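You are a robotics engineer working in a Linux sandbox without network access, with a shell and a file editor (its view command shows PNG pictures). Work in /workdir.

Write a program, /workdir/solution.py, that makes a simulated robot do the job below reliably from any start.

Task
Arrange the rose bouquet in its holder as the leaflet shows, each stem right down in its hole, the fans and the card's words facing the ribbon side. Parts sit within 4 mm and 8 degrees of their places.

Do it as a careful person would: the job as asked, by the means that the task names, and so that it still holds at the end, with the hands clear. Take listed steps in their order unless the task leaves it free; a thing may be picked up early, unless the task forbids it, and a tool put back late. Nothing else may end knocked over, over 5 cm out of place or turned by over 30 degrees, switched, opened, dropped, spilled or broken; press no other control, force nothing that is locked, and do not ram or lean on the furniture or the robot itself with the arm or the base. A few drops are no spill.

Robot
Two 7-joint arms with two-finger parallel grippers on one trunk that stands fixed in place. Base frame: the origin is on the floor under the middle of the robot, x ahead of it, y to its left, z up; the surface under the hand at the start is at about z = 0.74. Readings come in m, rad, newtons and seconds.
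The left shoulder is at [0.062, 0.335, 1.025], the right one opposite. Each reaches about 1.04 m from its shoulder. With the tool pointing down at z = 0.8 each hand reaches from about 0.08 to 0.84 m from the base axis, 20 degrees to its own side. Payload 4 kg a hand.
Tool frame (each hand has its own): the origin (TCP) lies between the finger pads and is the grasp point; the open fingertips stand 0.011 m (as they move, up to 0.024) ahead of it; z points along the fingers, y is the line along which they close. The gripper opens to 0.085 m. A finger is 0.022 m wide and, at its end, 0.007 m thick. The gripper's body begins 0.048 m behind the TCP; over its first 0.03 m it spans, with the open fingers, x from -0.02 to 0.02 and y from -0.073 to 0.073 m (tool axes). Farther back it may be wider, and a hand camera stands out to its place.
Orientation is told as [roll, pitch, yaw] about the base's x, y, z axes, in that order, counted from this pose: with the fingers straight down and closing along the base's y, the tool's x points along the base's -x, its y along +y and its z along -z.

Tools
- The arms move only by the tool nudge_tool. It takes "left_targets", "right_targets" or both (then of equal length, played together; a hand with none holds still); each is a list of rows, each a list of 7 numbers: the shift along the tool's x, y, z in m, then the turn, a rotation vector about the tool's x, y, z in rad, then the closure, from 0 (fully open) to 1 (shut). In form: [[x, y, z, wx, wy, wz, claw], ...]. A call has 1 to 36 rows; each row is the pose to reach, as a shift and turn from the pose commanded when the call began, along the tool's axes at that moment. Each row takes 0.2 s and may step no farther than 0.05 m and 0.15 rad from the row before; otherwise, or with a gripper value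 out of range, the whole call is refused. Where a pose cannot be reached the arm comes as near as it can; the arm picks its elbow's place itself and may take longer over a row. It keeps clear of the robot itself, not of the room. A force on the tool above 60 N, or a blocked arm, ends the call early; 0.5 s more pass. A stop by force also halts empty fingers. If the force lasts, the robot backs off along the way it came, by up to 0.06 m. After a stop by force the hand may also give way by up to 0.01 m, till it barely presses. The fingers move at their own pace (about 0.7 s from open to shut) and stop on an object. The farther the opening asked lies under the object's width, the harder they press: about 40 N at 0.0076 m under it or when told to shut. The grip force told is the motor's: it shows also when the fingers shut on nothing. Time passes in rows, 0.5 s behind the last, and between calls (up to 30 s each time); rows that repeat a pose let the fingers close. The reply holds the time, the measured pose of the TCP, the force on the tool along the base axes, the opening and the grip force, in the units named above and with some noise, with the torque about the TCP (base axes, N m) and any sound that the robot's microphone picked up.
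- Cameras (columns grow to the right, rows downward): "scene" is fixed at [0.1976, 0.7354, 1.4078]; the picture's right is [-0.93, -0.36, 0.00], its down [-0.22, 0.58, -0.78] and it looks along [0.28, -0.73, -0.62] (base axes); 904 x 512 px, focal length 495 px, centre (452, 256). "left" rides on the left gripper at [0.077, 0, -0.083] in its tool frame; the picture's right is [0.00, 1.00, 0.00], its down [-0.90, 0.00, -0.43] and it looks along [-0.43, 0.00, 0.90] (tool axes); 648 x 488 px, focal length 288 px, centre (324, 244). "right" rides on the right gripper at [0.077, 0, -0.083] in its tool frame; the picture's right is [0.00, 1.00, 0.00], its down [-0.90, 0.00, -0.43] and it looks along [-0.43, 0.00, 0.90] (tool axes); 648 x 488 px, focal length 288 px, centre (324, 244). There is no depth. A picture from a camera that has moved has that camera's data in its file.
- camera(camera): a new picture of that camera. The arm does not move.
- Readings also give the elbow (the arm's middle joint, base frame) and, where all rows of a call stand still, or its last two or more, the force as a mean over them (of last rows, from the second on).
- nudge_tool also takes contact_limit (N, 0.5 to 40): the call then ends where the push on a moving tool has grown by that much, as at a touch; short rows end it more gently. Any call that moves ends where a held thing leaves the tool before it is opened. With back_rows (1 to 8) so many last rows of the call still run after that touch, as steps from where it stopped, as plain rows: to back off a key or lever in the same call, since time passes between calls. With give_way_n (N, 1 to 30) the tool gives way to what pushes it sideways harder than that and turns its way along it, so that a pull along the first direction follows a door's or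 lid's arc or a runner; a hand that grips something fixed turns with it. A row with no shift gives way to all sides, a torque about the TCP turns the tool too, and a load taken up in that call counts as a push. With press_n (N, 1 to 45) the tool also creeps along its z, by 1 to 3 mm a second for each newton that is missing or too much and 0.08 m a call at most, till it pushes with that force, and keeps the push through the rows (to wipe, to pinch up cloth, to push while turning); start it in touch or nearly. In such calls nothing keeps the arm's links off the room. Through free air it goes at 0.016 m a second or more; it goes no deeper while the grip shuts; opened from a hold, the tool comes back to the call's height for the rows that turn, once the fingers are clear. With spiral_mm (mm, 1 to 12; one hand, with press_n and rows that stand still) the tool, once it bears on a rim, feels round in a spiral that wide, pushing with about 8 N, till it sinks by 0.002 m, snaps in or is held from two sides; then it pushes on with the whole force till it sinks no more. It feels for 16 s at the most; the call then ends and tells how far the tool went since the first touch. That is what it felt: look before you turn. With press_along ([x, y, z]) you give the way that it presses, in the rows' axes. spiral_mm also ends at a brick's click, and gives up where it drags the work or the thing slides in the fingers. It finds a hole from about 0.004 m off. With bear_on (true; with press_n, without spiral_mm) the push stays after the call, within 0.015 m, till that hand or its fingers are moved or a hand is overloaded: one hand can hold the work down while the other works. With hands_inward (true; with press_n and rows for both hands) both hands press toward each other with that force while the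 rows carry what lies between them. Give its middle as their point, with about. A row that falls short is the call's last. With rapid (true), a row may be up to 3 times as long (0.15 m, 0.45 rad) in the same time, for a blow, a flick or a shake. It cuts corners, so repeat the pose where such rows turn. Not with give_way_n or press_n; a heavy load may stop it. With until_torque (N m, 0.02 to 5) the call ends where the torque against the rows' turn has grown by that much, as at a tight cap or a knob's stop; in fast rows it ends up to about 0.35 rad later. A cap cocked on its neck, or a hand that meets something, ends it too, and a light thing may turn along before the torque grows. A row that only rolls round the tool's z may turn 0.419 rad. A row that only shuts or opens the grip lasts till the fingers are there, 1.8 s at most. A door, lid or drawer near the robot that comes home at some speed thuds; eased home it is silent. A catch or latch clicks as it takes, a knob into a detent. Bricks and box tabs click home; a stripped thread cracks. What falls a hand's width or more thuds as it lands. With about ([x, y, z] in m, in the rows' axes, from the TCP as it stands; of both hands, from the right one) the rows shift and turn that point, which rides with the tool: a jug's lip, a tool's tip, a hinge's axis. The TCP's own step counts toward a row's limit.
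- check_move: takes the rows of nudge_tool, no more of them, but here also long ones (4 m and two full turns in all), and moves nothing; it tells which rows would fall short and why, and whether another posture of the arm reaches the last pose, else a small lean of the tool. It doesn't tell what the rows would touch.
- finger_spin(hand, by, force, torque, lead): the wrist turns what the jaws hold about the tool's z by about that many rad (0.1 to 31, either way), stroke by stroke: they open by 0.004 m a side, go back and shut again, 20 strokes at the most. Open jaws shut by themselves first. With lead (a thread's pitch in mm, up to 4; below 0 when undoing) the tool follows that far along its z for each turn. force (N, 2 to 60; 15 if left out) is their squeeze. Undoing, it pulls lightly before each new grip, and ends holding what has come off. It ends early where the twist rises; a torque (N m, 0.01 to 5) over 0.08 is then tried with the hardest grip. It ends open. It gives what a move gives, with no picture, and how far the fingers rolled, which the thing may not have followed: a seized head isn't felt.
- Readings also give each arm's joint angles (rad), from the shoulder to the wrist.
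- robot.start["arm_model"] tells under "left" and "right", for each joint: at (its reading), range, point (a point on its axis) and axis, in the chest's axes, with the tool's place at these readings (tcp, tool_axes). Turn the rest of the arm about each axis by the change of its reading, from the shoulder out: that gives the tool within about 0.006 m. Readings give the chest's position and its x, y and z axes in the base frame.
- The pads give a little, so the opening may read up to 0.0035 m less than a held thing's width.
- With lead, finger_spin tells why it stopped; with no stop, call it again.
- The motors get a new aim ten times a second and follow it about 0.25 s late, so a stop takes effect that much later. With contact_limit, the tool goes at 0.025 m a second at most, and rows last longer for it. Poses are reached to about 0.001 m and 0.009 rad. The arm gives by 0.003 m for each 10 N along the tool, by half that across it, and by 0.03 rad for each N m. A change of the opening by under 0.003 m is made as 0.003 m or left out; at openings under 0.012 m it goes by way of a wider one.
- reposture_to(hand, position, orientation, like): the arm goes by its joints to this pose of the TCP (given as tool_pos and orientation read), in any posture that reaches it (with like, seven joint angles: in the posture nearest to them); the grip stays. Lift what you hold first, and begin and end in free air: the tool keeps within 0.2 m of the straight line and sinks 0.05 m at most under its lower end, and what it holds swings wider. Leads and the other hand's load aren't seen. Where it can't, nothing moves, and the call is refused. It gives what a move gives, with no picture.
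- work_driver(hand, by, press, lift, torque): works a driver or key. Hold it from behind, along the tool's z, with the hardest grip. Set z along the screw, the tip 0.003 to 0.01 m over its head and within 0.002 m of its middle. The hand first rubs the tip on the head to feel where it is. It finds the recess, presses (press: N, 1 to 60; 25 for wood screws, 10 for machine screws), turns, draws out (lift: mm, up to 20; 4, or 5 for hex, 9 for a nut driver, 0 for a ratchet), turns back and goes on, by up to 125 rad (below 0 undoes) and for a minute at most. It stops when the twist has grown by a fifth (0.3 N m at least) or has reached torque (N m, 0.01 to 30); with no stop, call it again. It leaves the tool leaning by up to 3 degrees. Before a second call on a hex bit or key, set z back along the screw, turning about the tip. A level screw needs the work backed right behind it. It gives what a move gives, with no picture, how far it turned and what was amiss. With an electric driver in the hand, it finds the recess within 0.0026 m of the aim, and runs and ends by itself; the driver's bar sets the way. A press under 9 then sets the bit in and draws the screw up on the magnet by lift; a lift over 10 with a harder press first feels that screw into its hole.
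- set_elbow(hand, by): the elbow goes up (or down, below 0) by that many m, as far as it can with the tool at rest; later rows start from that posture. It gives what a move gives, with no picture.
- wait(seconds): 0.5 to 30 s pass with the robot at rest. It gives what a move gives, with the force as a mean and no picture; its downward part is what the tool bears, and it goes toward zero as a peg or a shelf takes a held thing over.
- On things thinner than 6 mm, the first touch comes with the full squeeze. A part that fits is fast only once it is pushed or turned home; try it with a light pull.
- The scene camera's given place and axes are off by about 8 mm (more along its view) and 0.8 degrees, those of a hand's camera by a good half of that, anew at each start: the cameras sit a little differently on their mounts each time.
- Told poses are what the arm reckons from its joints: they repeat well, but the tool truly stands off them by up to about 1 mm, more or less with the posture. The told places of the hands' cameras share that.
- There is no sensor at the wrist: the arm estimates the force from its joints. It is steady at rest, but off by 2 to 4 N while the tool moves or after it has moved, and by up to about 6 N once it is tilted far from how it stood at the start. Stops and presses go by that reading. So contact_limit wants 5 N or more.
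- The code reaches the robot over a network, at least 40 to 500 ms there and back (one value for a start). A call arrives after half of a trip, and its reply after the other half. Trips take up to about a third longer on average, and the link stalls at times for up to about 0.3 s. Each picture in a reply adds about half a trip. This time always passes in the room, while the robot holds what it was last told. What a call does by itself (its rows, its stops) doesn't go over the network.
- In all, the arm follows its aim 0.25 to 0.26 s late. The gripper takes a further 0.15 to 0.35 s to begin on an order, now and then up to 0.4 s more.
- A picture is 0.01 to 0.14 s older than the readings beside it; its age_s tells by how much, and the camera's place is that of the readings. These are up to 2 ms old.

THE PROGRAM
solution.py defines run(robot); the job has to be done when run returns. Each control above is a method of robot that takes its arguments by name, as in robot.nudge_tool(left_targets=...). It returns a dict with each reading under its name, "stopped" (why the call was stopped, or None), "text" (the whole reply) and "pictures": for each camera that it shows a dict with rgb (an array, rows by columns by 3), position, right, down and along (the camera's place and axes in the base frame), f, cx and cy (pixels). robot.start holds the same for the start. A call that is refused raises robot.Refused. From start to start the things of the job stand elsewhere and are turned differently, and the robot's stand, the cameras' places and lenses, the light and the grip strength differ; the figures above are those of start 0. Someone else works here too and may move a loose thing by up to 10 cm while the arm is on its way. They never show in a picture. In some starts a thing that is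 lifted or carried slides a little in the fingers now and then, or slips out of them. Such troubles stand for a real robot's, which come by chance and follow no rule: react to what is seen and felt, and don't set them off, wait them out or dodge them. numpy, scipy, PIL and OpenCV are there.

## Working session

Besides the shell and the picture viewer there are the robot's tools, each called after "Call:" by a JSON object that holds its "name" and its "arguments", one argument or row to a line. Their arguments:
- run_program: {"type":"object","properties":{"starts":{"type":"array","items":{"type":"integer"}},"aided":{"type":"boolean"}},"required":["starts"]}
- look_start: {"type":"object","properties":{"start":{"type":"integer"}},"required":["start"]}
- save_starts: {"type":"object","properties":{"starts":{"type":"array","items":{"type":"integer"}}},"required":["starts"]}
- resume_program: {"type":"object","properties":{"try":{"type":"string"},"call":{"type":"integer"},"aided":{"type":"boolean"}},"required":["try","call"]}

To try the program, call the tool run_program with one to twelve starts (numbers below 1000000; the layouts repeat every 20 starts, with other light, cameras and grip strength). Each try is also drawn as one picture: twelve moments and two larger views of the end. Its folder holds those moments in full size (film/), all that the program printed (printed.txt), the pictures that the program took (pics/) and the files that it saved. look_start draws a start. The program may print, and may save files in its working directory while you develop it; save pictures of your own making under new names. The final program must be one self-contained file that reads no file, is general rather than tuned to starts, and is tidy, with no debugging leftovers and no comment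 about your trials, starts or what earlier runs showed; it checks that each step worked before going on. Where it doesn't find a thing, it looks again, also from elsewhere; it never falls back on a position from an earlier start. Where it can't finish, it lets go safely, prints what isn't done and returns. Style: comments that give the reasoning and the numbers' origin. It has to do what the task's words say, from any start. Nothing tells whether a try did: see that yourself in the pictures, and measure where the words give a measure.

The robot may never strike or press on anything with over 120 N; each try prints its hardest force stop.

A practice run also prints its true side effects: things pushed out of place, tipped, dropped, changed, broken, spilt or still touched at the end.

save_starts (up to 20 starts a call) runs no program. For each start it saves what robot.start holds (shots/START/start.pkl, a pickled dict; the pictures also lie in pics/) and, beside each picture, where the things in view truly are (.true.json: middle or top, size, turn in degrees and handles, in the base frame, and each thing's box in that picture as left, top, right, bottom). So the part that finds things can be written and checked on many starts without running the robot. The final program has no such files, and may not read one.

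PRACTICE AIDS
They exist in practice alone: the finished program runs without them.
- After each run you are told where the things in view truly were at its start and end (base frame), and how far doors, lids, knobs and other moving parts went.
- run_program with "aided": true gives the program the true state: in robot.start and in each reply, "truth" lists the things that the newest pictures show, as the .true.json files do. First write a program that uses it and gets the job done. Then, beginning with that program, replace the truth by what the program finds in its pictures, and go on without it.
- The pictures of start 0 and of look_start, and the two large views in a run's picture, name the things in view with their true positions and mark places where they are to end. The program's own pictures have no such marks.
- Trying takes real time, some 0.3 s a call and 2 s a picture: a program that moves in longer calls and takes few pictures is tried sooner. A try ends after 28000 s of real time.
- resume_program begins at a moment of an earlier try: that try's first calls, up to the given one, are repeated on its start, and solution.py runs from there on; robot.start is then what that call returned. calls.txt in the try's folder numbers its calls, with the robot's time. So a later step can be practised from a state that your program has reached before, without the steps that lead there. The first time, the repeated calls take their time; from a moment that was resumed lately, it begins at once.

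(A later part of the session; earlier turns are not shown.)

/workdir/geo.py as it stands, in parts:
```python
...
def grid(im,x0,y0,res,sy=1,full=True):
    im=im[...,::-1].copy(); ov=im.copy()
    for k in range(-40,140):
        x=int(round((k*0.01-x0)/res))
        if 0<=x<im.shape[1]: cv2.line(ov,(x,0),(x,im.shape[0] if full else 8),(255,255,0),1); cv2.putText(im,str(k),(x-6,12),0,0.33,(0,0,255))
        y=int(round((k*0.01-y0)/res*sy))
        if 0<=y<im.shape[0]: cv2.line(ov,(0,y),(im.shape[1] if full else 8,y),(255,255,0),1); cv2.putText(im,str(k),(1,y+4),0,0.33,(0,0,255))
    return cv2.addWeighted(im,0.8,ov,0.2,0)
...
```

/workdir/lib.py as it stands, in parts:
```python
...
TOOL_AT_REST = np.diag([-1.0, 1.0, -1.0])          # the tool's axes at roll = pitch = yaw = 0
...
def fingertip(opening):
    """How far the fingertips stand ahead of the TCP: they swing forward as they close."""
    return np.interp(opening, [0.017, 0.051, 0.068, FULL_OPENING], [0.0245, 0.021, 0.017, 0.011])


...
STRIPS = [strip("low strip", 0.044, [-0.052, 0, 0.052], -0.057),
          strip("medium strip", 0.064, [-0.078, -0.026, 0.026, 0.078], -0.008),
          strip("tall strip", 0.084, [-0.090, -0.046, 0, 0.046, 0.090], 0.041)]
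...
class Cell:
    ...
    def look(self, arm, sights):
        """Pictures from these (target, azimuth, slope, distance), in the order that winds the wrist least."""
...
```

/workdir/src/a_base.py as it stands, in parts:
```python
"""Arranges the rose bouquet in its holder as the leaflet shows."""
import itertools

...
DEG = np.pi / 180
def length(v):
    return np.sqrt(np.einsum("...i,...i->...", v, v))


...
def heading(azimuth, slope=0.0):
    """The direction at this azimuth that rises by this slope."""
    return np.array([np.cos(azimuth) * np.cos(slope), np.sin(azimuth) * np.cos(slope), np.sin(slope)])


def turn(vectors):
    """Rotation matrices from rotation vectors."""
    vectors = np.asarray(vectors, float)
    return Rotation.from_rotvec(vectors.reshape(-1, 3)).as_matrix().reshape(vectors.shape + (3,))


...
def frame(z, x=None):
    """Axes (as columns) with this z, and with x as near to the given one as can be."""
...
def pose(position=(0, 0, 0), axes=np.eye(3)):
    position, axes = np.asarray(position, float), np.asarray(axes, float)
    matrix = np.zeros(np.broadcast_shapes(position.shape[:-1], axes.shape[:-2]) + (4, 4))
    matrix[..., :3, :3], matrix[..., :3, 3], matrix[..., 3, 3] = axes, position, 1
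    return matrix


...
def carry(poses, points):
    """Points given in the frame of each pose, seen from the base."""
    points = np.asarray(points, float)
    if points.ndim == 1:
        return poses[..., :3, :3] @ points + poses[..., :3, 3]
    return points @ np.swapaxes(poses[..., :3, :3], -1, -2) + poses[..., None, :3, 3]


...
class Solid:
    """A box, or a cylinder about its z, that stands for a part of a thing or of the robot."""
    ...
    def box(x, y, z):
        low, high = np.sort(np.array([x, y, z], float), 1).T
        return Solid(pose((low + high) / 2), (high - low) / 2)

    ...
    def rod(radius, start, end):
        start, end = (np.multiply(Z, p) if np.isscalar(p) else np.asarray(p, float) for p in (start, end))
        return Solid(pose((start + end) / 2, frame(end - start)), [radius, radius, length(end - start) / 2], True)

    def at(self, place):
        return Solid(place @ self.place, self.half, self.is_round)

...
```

View /workdir/tmp/a.png

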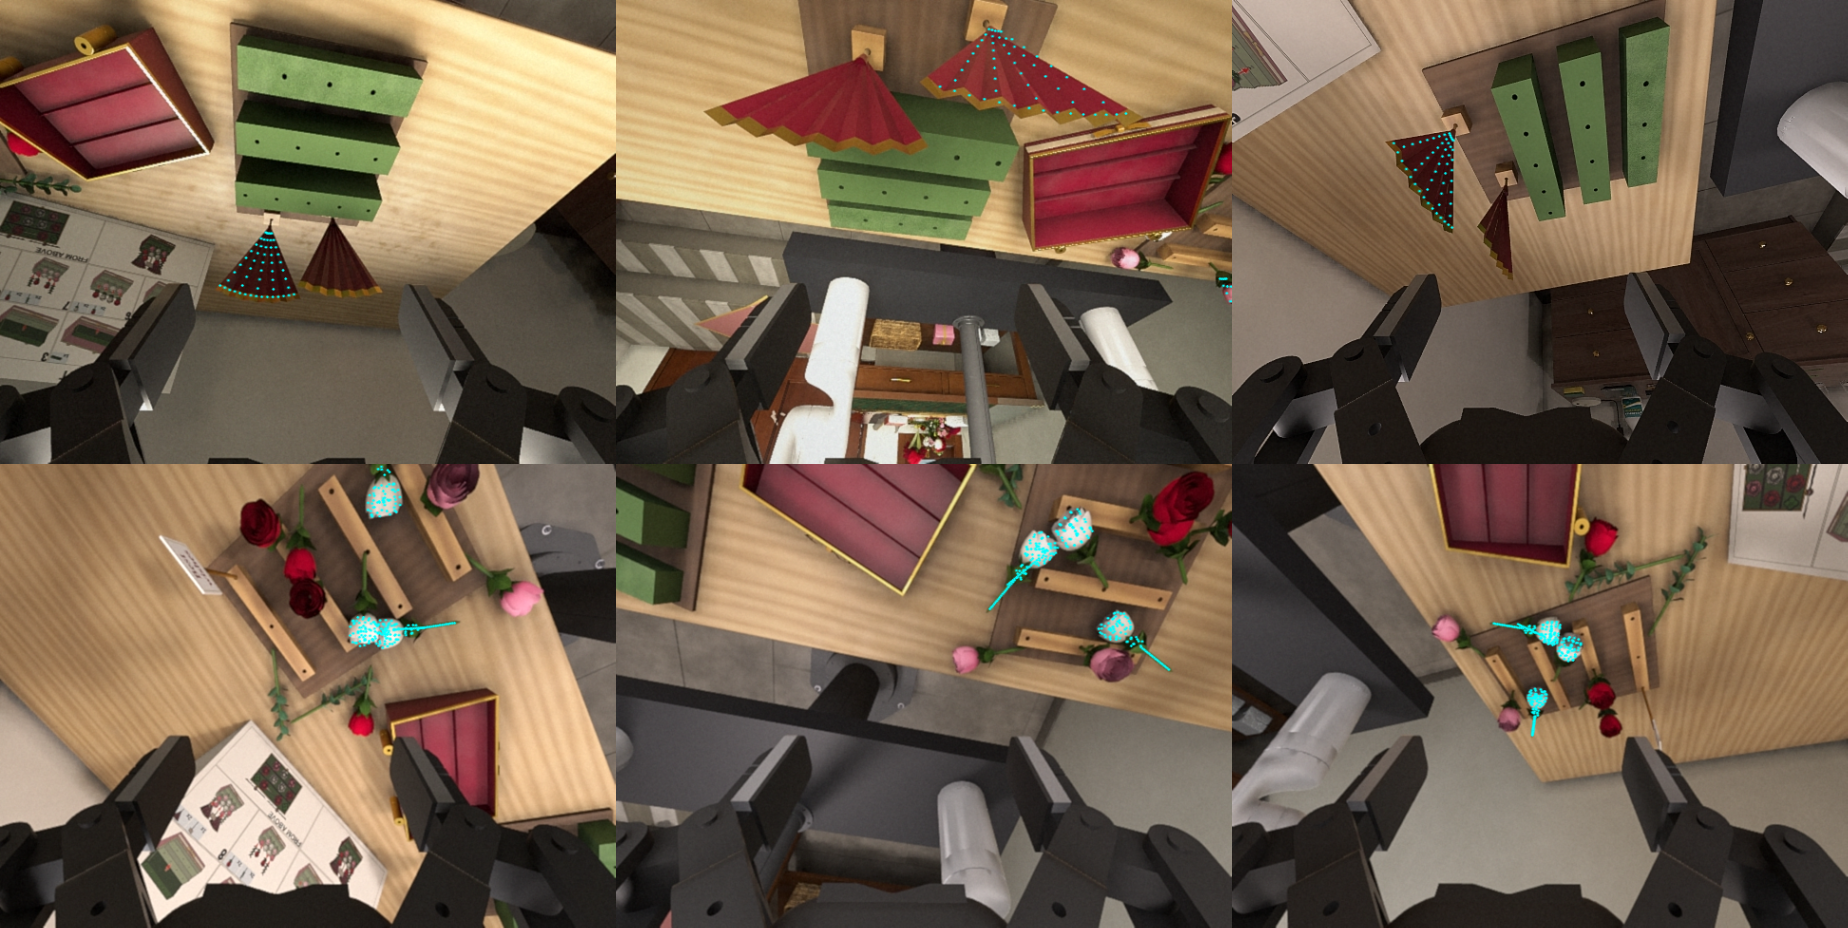

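```bash
cd /workdir && cat > src/d_things.py <<'E'


# ----------------------------------------------------------------------------------------------
# The things of the job. Their sizes were measured in close pictures from the hands' cameras.
# ----------------------------------------------------------------------------------------------

TABLE, BOARD = 0.740, 0.748          # the table's top, and that of the boards that the parts come on


def sphere(count):
    """Directions spread evenly over all sides."""
    steps = np.arange(count) + 0.5
    return heading(steps * np.pi * (3 - np.sqrt(5)), np.arcsin(1 - 2 * steps / count)).T


def lattice(x, y, z):
    return np.stack(np.meshgrid(x, y, z, indexing="ij"), -1).reshape(-1, 3)


def sleeve(radius, low, high, rings, around=6):
    """Points that wind round the z axis."""
    angles = np.arange(rings * around) * (2 * np.pi / around + 0.1)
    return np.column_stack([radius * np.cos(angles), radius * np.sin(angles), np.linspace(low, high, len(angles))])


def outline(corners, spacing):
    """Points along the closed line through these corners."""
    corners = np.asarray(corners, float)
    return np.vstack([np.linspace(a, b, int(length(b - a) / spacing) + 1, endpoint=False)
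                      for a, b in zip(corners, np.roll(corners, -1, 0))])


@dataclass(eq=False)
class Grip:
    """A way to hold a part."""
    place: np.ndarray      # the tool's pose in the part's frame
    width: float           # the part's width there
    cost: float
    final: bool            # whether the part can be set into the holder with it

    @property
    def opening(self):
        """5 mm to spare on each side covers the error of a close look."""
        return max(self.width + 0.010, 0.016)


def grips(height, width, slants, reaches, final, flips=(0,), cost=0.0):
    """Grips across the part's y at a point of its z. The tool comes from above, slanted about that y
    by so many degrees, and the fingertips reach so far past the point; the first reach is the best."""
    found = []
    for slant, (rank, reach), flip in itertools.product(slants, enumerate(reaches), flips):
        axes = turn(flip * Z) @ turn(slant * DEG * Y) @ TOOL_AT_REST
        place = pose(height * Z + axes[:, 2] * (reach - fingertip(width)), axes)
        found.append(Grip(place, width, cost + 0.4 * rank + final * abs(slant) / 50, final))
    return found


def both_ways(*slants):
    return sorted({sign * slant for slant in slants for sign in (-1, 1)})


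@dataclass(eq=False)
class Kind:
    """A sort of thing, in its own frame."""
    name: str
    solids: list           # the room that it takes
    marks: list            # its looks, as (colour, weight, points); a weight below zero: not that colour
    colours: set           # all the colours that it may show
    middle: np.ndarray     # the point that a fit turns it about
    telling: int = None    # so many of the first marks tell whether it is there
    grips: list = ()
    turns: tuple = (0,)    # the turns about its z that leave it the same
    size: float = 0.0      # its length along z
    bare: float = 0.0      # how much of that is bare stem


@dataclass(eq=False)
class Thing:
    kind: Kind
    place: np.ndarray
    score: float = 1.0     # how well the last pictures of it agreed, from -1 to 1
    standing: bool = False  # whether its stem is in a hole

    @property
    def middle(self):
        return carry(self.place, self.kind.middle)

    @property
    def axis(self):
        return self.place[:3, 2]

    def solids(self, place=None):
        return [solid.at(self.place if place is None else place) for solid in self.kind.solids]


# Whatever has a stem has its origin at the stem's tip and its z along the stem. The card and the
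# fans face along their -y.
ALL_ROUND = tuple(np.arange(24) * 15 * DEG)
STEM = 0.0047


def rose(colour):
    head = np.vstack([sleeve(radius, s, s, 1, 9) @ turn(100 * s * Z) for s, radius in
                      ((0.080, 0.011), (0.086, 0.0155), (0.093, 0.0175), (0.100, 0.018), (0.106, 0.0145), (0.094, 0.007))])
    return Kind(f"{colour} rose",
                [Solid.rod(0.0025, 0, 0.047), Solid.rod(0.015, 0.047, 0.076), Solid.rod(0.0205, 0.076, 0.108)],
                [(colour, 1, head), ("green", 1, sleeve(0, 0.004, 0.05, 3)), ("green", 0.5, sleeve(0.006, 0.054, 0.070, 2))],
                {colour, "green", "sage"}, 0.094 * Z, telling=1, turns=ALL_ROUND, size=0.108, bare=0.045,
                grips=grips(0.094, 0.041, both_ways(0, 15, 30, 40, 50, 60), (0.014, 0.008), True)
                + grips(0.094, 0.041, both_ways(75, 90, 110, 130), (0.012, 0.007), False)
                + grips(0.032, STEM, both_ways(90, 110), (0.006,), False, cost=0.5)
                + grips(0.024, STEM, both_ways(70, 130, 150), (0.006,), False, cost=0.5))


PINK, WHITE, RED = rose("pink"), rose("white"), rose("red")

EUCALYPTUS = Kind("eucalyptus sprig", [Solid.rod(0.0025, 0, 0.064), Solid.rod(0.015, 0.064, 0.158)],
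                  [("green", 1, sleeve(0, 0.04, 0.153, 6)), ("green", 0.5, sleeve(0, 0.003, 0.04, 2)),
                   ("sage", 1, sleeve(0.005, 0.066, 0.154, 8)), ("green", -0.3, sleeve(0.011, 0.005, 0.055, 3)),
                   ("green", -0.2, np.outer([-0.010, -0.007, -0.004, 0.163, 0.166, 0.169], Z))],
                  {"green", "sage"}, 0.110 * Z, telling=1, turns=ALL_ROUND, size=0.158, bare=0.064,
                  grips=grips(0.144, 0.029, both_ways(0, 15, 30, 40, 50, 60), (0.011, 0.005), True)
                  + [grip for height in (0.08, 0.11, 0.14) for grip in grips(height, 0.029, both_ways(65, 90, 115), (0.008,), False)]
                  + grips(0.045, STEM, both_ways(90, 115), (0.006,), False, cost=0.5))

CARD_PLATE = [[x, 0, z] for x, z in ((-0.025, 0.123), (0.025, 0.123), (0.025, 0.157), (-0.025, 0.157))]
CARD = Kind("card", [Solid.rod(0.0025, 0, 0.12), Solid.box((-0.028, 0.028), (-0.002, 0.002), (0.12, 0.16))],
            [("white", 1, outline(CARD_PLATE, 0.005)), ("gold", 0.5, sleeve(0, 0.025, 0.115, 3))],
            {"white", "gold", "pink", "crimson"}, 0.14 * Z, telling=1, size=0.160, bare=0.12,
            grips=grips(0.147, 0.002, both_ways(0, 15, 30, 45, 60), (0.011,), True, (0, np.pi)))


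def fan_points(radii, angles):
    """Points on the fan's leaf, which spreads from 43 mm up its stick."""
    radii, angles = (grid.ravel() for grid in np.meshgrid(radii, np.multiply(angles, DEG)))
    return np.column_stack([radii * np.sin(angles), 0 * radii, 0.043 + radii * np.cos(angles)])


FAN = Kind("fan", [Solid.rod(0.0025, 0, 0.05)] + [Solid.box((-half, half), (-0.004, 0.004), z) for half, z in
                                                  ((0.018, (0.043, 0.085)), (0.038, (0.085, 0.13)), (0.060, (0.13, 0.19)))],
           [("crimson", 1, fan_points(np.linspace(0.015, 0.13, 8), [-20, -10, 0, 10, 20])),
            ("gold", 0.7, fan_points([0.143], np.linspace(-22, 22, 15)))],
           {"crimson", "gold", "red", "pink"}, 0.13 * Z, telling=1, size=0.190, bare=0.043,
           grips=grips(0.176, 0.004, both_ways(0, 15, 30, 45), (0.011,), True, (0, np.pi)))


def strip(name, height):
    """A foam strip: its origin is in the middle of its top, its x along it. The fingers take only its
    top 14 mm, since the strip in the next bay is no more than 20 mm lower."""
    top = outline([[-0.102, -0.02, 0], [0.102, -0.02, 0], [0.102, 0.02, 0], [-0.102, 0.02, 0]], 0.012)
    return Kind(name, [Solid.box((-0.104, 0.104), (-0.022, 0.022), (-height, 0))],
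                [("green", 1, np.vstack([top, top - (height - 0.002) * Z]))], {"green", "sage"}, 0 * Z,
                turns=(0, np.pi), size=height,
                grips=[grip for slant in both_ways(0, 15, 30) for grip in
                       grips(0, 0.044, [slant], np.array([0.014, 0.011]) - abs(slant) * 0.00015, True)])


LOW, MEDIUM, TALL = STRIPS = strip("low strip", 0.044), strip("medium strip", 0.064), strip("tall strip", 0.084)
STRIP_HOLES = {LOW: [-0.052, 0, 0.052], MEDIUM: [-0.078, -0.026, 0.026, 0.078], TALL: [-0.090, -0.046, 0, 0.046, 0.090]}

# The holder's origin is on the table under its middle; the ribbon is on its -y side. Its sides
# slope up from the low front to the high back, behind which the fans' sockets stand.
HOLDER_FLOOR = 0.006
BAYS = {LOW: -0.057, MEDIUM: -0.008, TALL: 0.041}
SOCKETS = np.array([[-0.066, 0.075, 0.070], [0.066, 0.075, 0.070]])


def holder_rim(out, down=0.0):
    """Points this far outside the inner edge of the holder's gold rim."""
    x, front, back = 0.1045 + out, -0.0792 - out, 0.0632 + out
    return outline([[-x, front, 0.0305], [x, front, 0.0305], [x, back, 0.0685], [-x, back, 0.0685]], 0.012) - down * Z


HOLDER = Kind("holder",
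              [Solid.box((-0.1085, 0.1085), y, (0, top)) for y, top in (((-0.088, -0.079), 0.032), ((0.063, 0.068), 0.070))]
              + [Solid.box((side * 0.1045, side * 0.1085), y, (0, top)) for side in (-1, 1) for y, top in
                 (((-0.080, -0.033), 0.043), ((-0.033, 0.016), 0.056), ((0.016, 0.064), 0.069))]
              + [Solid.rod(0.008, socket * [1, 1, 0.3], socket) for socket in SOCKETS]
              + [Solid.box((-0.1085, 0.1085), (-0.08, 0.064), (0, HOLDER_FLOOR))],
              [("crimson", 1, holder_rim(-0.0014)), ("crimson", -1, holder_rim(0.0014)), ("gold", 0.4, holder_rim(0.0018)),
               ("crimson", 0.4, holder_rim(-0.003, 0.012)), ("crimson", -0.3, holder_rim(0.008, -0.003)),
               ("gold", 0.1, np.vstack([sleeve(0.0055, 0, 0, 1) + socket for socket in SOCKETS]))],
              {"crimson", "gold", "red", "pink", "white"}, 0.04 * Z)

# The rack's origin is on the table under its middle; its four rails run along its y. The stems
# go through the rails and stand on the board.
RAIL_X = np.array([-0.11625, -0.03875, 0.03875, 0.11625])
RACK_HOLES = lattice(RAIL_X, [-0.078, 0, 0.078], BOARD - TABLE)
RACK = Kind("rack", [Solid.box((x - 0.012, x + 0.012), (-0.09, 0.09), (0, 0.030)) for x in RAIL_X]
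            + [Solid.box((-0.145, 0.145), (-0.112, 0.112), (0, BOARD - TABLE))],
            [("pine", 1, lattice(np.add.outer(RAIL_X, [-0.009, 0.009]).ravel(), np.linspace(-0.087, 0.087, 9), 0.030)),
             ("pine", -1, lattice(np.linspace(-0.0775, 0.0775, 3), np.linspace(-0.1, 0.1, 7), 0.008)),
             ("pine", -0.5, lattice(np.linspace(-0.135, 0.135, 10), [-0.106, 0.106], 0.008))], set(), 0 * Z)

# The block that a fan stands in at first, in that fan's frame.
FAN_STAND = Solid.box((-0.016, 0.016), (-0.016, 0.016), (-0.008, 0.029))

# The leaflet's origin is in the middle of its lower edge; it leans back along its x by 30 degrees.
LEAFLET_FACE = pose(axes=turn(30 * DEG * Y))
LEAFLET = Kind("leaflet", [Solid.box((0, 0.004), (-0.212, 0.212), (0, 0.307)).at(LEAFLET_FACE),
                           Solid.box((0, 0.197), (-0.212, 0.212), (0, 0.004))],
               [("wood", sign, carry(LEAFLET_FACE, points)) for sign, gap in ((-1, -0.004), (1, 0.005)) for points in
                (lattice(0, np.linspace(-0.2, 0.2, 20), 0) - gap * np.array([0.5, 0, 0.9]),
                 lattice(0, [-0.21 - gap, 0.21 + gap], np.linspace(0.005, 0.15, 10)))],
               {"white", "green", "sage", "red", "pink", "crimson", "gold"}, 0 * Z)

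# The table's origin is its near right corner. Walls stand behind it and on its right.
TABLE_DEPTH, TABLE_WIDTH = 0.825, 1.55
TABLE_TOP = Kind("table", [Solid.box((0, TABLE_DEPTH), (0, TABLE_WIDTH), (-0.2, 0)),
                           Solid.box((TABLE_DEPTH, 1.5), (-1, 2), (-0.2, 2)), Solid.box((-1, 1.5), (-1, -0.1), (-0.2, 2))],
                 [("wood", np.sign(inside), points) for inside in (0.008, -0.008) for points in
                  (lattice(inside, np.linspace(0.05, 1.2, 20), 0), lattice(np.linspace(0.05, 0.6, 20), inside, 0))],
                 set(), 0.6 * Y)


# ----------------------------------------------------------------------------------------------
# The leaflet's arrangement
# ----------------------------------------------------------------------------------------------

@dataclass(eq=False)
class Slot:
    """The place of one part in the holder."""
    step: int
    name: str
    kind: Kind
    mouth: np.ndarray      # in the holder's frame: a hole's mouth, or the middle of a strip's top
    depth: float = 0.0     # of the hole
    part: Thing = None
    seen: tuple = None     # which arm measured the hole last, and where it found it


FOAM_DEPTH, SOCKET_DEPTH = 0.030, 0.030


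def arrangement():
    """The slots in the leaflet's order. Within its step for the back row the roses come first: the
    hand could not reach down to them beside the taller sprigs."""
    tops = {kind: np.array([0, BAYS[kind], HOLDER_FLOOR + kind.size]) for kind in STRIPS}
    slots = [Slot(step, kind.name, kind, tops[kind]) for step, kind in enumerate(STRIPS)]
    rows = {LOW: ("front", [(3, PINK), (3, WHITE), (3, PINK)]),
            MEDIUM: ("middle", [(4, RED), (4, WHITE), (4, WHITE), (4, RED)]),
            TALL: ("back", [(6, EUCALYPTUS), (5, RED), (7, CARD), (5, RED), (6, EUCALYPTUS)])}
    for foam, (row, parts) in rows.items():
        for number, (x, (step, kind)) in enumerate(zip(STRIP_HOLES[foam], parts), 1):
            slots.append(Slot(step, f"{kind.name} in hole {number} of the {row} row", kind, tops[foam] + x * X, FOAM_DEPTH))
    slots += [Slot(8, f"fan in socket {number}", FAN, socket, SOCKET_DEPTH) for number, socket in enumerate(SOCKETS, 1)]
    return sorted(slots, key=lambda slot: slot.step)
E
sed -i 's/^import itertools$/import functools\nimport itertools\nfrom dataclasses import dataclass/' src/a_base.py; sed -n '/^class Survey/,/def find_strips/p' src/e_survey.py | head -150
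```

```text
class Survey:
    """Pictures of one state of the table. A thing is where its marks meet their colours in all of them."""

    def __init__(self, views):
        self.views = views
        self.maps = [colour_evidence(view) for view in views]
        self.blurred = {}
        self.random = np.random.default_rng(0)
        for view, maps in zip(views, self.maps):
            hidden = cover(view, view.robot_parts, 7)
            for layer in maps.values():
                layer[hidden] = NEUTRAL

    def confine(self, table):
        """Leaves only what is seen against the table: walls and floor are as pale as a white rose."""
        self.blurred = {}
        top = Solid.box((0.004, TABLE_SIZE[0] - 0.01), (0.01, TABLE_SIZE[1] - 0.01), (0, 0.001)).at(table.place)
        for view, maps in zip(self.views, self.maps):
            beyond = ~cover(view, [top], 0)
            for layer in maps.values():
                layer[beyond] = NEUTRAL

    def explain(self, solids, colours, margin=2, hides_wood=False):
        """Takes what a known thing shows out of the evidence, so that nothing else is built on it."""
        self.blurred = {}
        for view, maps in zip(self.views, self.maps):
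            mask = np.flatnonzero(cover(view, solids, margin))
            for colour, layer in maps.items():
                part = layer.flat[mask]
                known = NEUTRAL if colour in colours else np.maximum(part, NEUTRAL)
                layer.flat[mask] = known if hides_wood else np.where(part < 50, part, known)

    def sample(self, colour, blur, points, lowest=0):
        """The evidence at the points (two leading axes), from -1 to 1, for each view that has them in it."""
        points, votes = points.astype(np.float32), [np.full(points.shape[:2], NEUTRAL, np.uint8)]
        probes = points.reshape(-1, 3)[::points.size // 150 + 1]
        for number, view in enumerate(self.views):
            if view.shows(probes).any():
                key = number, colour, blur, lowest
                if key not in self.blurred:
                    self.blurred[key] = cv2.GaussianBlur(np.maximum(self.maps[number][colour], lowest), (0, 0), blur)
                votes.append(cv2.remap(self.blurred[key], view.project(points), None, cv2.INTER_LINEAR, borderValue=NEUTRAL))
        return (np.array(votes, np.float32) - NEUTRAL) / 127

    def rate(self, marks, blur, places):
        """How well each pose suits a thing with these marks: the sum of the views' votes."""
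        total = sum(abs(weight) for _, weight, _ in marks)
        return np.concatenate([sum(weight * self.sample(colour, blur, carry(part, points)).mean(2).sum(0)
                                   for colour, weight, points in marks)
                               for part in np.array_split(places, len(places) // 1500 + 1)]) / total

    def agreement(self, marks, place):
        """How far the pixels that say anything about the thing are for it, from -1 to 1."""
        votes = [(weight, self.sample(colour, 0.3, carry(place[None], points))) for colour, weight, points in marks]
        said = sum(abs(weight) * (np.abs(vote).mean((1, 2)).sum() + 0.3) for weight, vote in votes)
        return sum(weight * vote.mean((1, 2)).sum() for weight, vote in votes) / said

    def refine(self, kind, place, shift, twist, marks=None, pivot=None):
        """Climbs from a pose to the best one near by. `shift` and `twist` are the first steps along
        and about the base's axes; a zero keeps that freedom fixed."""
        marks, about = marks or kind.marks, kind.middle if pivot is None else pivot
        spread = np.diag(np.r_[np.ones(3) * shift, np.ones(3) * twist])
        for blur in [2.5] * 4 + [1] * 7:
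            steps = self.random.normal(size=(100, 6)) @ spread
            steps[0] = 0
            pivot = carry(place, about)
            places = pose(pivot + steps[:, :3], turn(steps[:, 3:])) @ shifted(place, -pivot)
            best = steps[np.argsort(self.rate(marks, blur, places))[-12:]]
            step = best.mean(0)
            place = pose(pivot + step[:3], turn(step[3:])) @ shifted(place, -pivot)
            sizes, ways = np.linalg.eigh(0.35 * spread.T @ spread + 0.65 * best.T @ best / len(best))
            spread = (ways * np.sqrt(np.maximum(sizes, 0))).T
        return Thing(kind, place, self.agreement(marks[:kind.telling], place))

    def best_of(self, fits, marks=None):
        if not fits:
            return None
        return fits[np.argmax(self.rate(marks or fits[0].kind.marks, 1, np.array([fit.place for fit in fits])))]

    def peaks(self, colour, points, blur, apart, count):
        """The points where most pictures agree on a colour. Votes against count little: they would drown thin things."""
        strength = np.concatenate([self.sample(colour, blur, part[None], 90).sum(0)[0]
                                   for part in np.array_split(points, len(points) // 20000 + 1)])
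        points, strength, found = points[strength > 0], strength[strength > 0], []
        while len(points) and len(found) < count:
            found.append(points[np.argmax(strength)])
            keep = length(points - found[-1]) > apart
            points, strength = points[keep], strength[keep]
        return np.reshape(found, (-1, 3))

    def find_level(self, kind, spots, yaws, blur):
        """The best fit of a thing that stands level, from a search over these spots and turns."""
        if not len(spots):
            return None
        places = pose(spots[:, None], turn(np.outer(yaws, Z))).reshape(-1, 4, 4)
        coarse = [(colour, weight, points[::len(points) // 20 + 1]) for colour, weight, points in kind.marks]
        best = places[np.argsort(self.rate(coarse, blur, places))[-4:]]
        return self.best_of([self.refine(kind, place, [0.006, 0.006, 0], [0, 0, 0.05]) for place in best])

    def directions(self, kind, middle, marks):
        """The poses of a flower with its middle here, in all directions that the table leaves, and their rating."""
        places = pose(middle - STEM_AXES @ kind.middle, STEM_AXES)
        places = places[places[:, 2, 3] > min(TABLE - 0.006, middle[2])]
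        return places, self.rate(marks, 1.5, places)

    # ---- the single things; each finder returns its best guess, and the score tells how good it is

    def find_table(self):
        spots = lattice(np.arange(0.1, 0.42, 0.01), np.arange(-1, -0.55, 0.01), TABLE)
        return self.find_level(TABLE_TOP, spots, np.arange(-6, 7, 2) * DEG, 4)

    def find_leaflet(self):
        spots = lattice(np.arange(0.45, 0.9, 0.012), np.arange(-0.3, 0.3, 0.03), TABLE)
        return self.find_level(LEAFLET, spots, np.arange(-40, 41, 4) * DEG, 4)

    def find_holder(self):
        spots = self.peaks("crimson", WORK_AREA + (TABLE + 0.02) * Z, 22, 0.03, 10)
        spots = (spots[:, None] * [1, 1, 0] + lattice([-0.01, 0.01], [-0.01, 0.01], TABLE)).reshape(-1, 3)
        return self.find_level(HOLDER, spots, np.arange(0, 360, 6) * DEG, 4)

    def find_rack(self):
        spots = lattice(np.arange(0.3, 0.7, 0.009), np.arange(-0.52, -0.05, 0.02), TABLE)
        return self.find_level(RACK, spots, np.arange(-24, 25, 4) * DEG, 3)

    def stood(self, thing, holes):
        """The thing fitted anew with its tip in the hole under it, or None if it can't be standing in one."""
        gaps = length(holes + length(thing.kind.middle) * Z - thing.middle)
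        if gaps.min() > 0.022:
            return None
        place = pose(holes[np.argmin(gaps)], frame(Z, thing.place[:3, 0]))
        return self.refine(thing.kind, place, 0, [0.03, 0.03, 0.05], pivot=0 * Z)

    def find_card(self, holes):
        places = pose(holes[:, None], turn(np.outer(np.arange(-180, 0, 8) * DEG, Z)))
        ratings = np.array([self.rate(CARD.marks, 3, row) for row in places])
        return self.best_of([self.stood(Thing(CARD, places[n, np.argmax(ratings[n])]), holes)
                             for n in np.argsort(ratings.max(1))[-5:]])

    def find_fan(self):
        spots = self.peaks("crimson", WORK_AREA + (BOARD + FAN.middle[2]) * Z, 3, 0.007, 100)
        found = self.find_level(FAN, spots - FAN.middle, np.arange(-180, 0, 10) * DEG, 2.5)
        return found and self.refine(FAN, found.place, [0.002, 0.002, 0], 0.03)

    def find_heads(self, kind, count):
        """Rose heads of a colour. Each one is taken out of the evidence before the next is sought."""
        colour = kind.marks[0][0]
        ball = [(colour, 1, sphere(40) * 0.0165 + kind.middle), (colour, 0.3, sphere(8) * 0.007 + kind.middle)]
        spots = self.peaks(colour, lattice(*WORK_LINES, np.arange(0.758, 0.92, 0.009)), 5, 0.014, 12 * count)
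        places, heads = pose(spots - kind.middle), []
        for _ in range(min(count, len(spots))):
```

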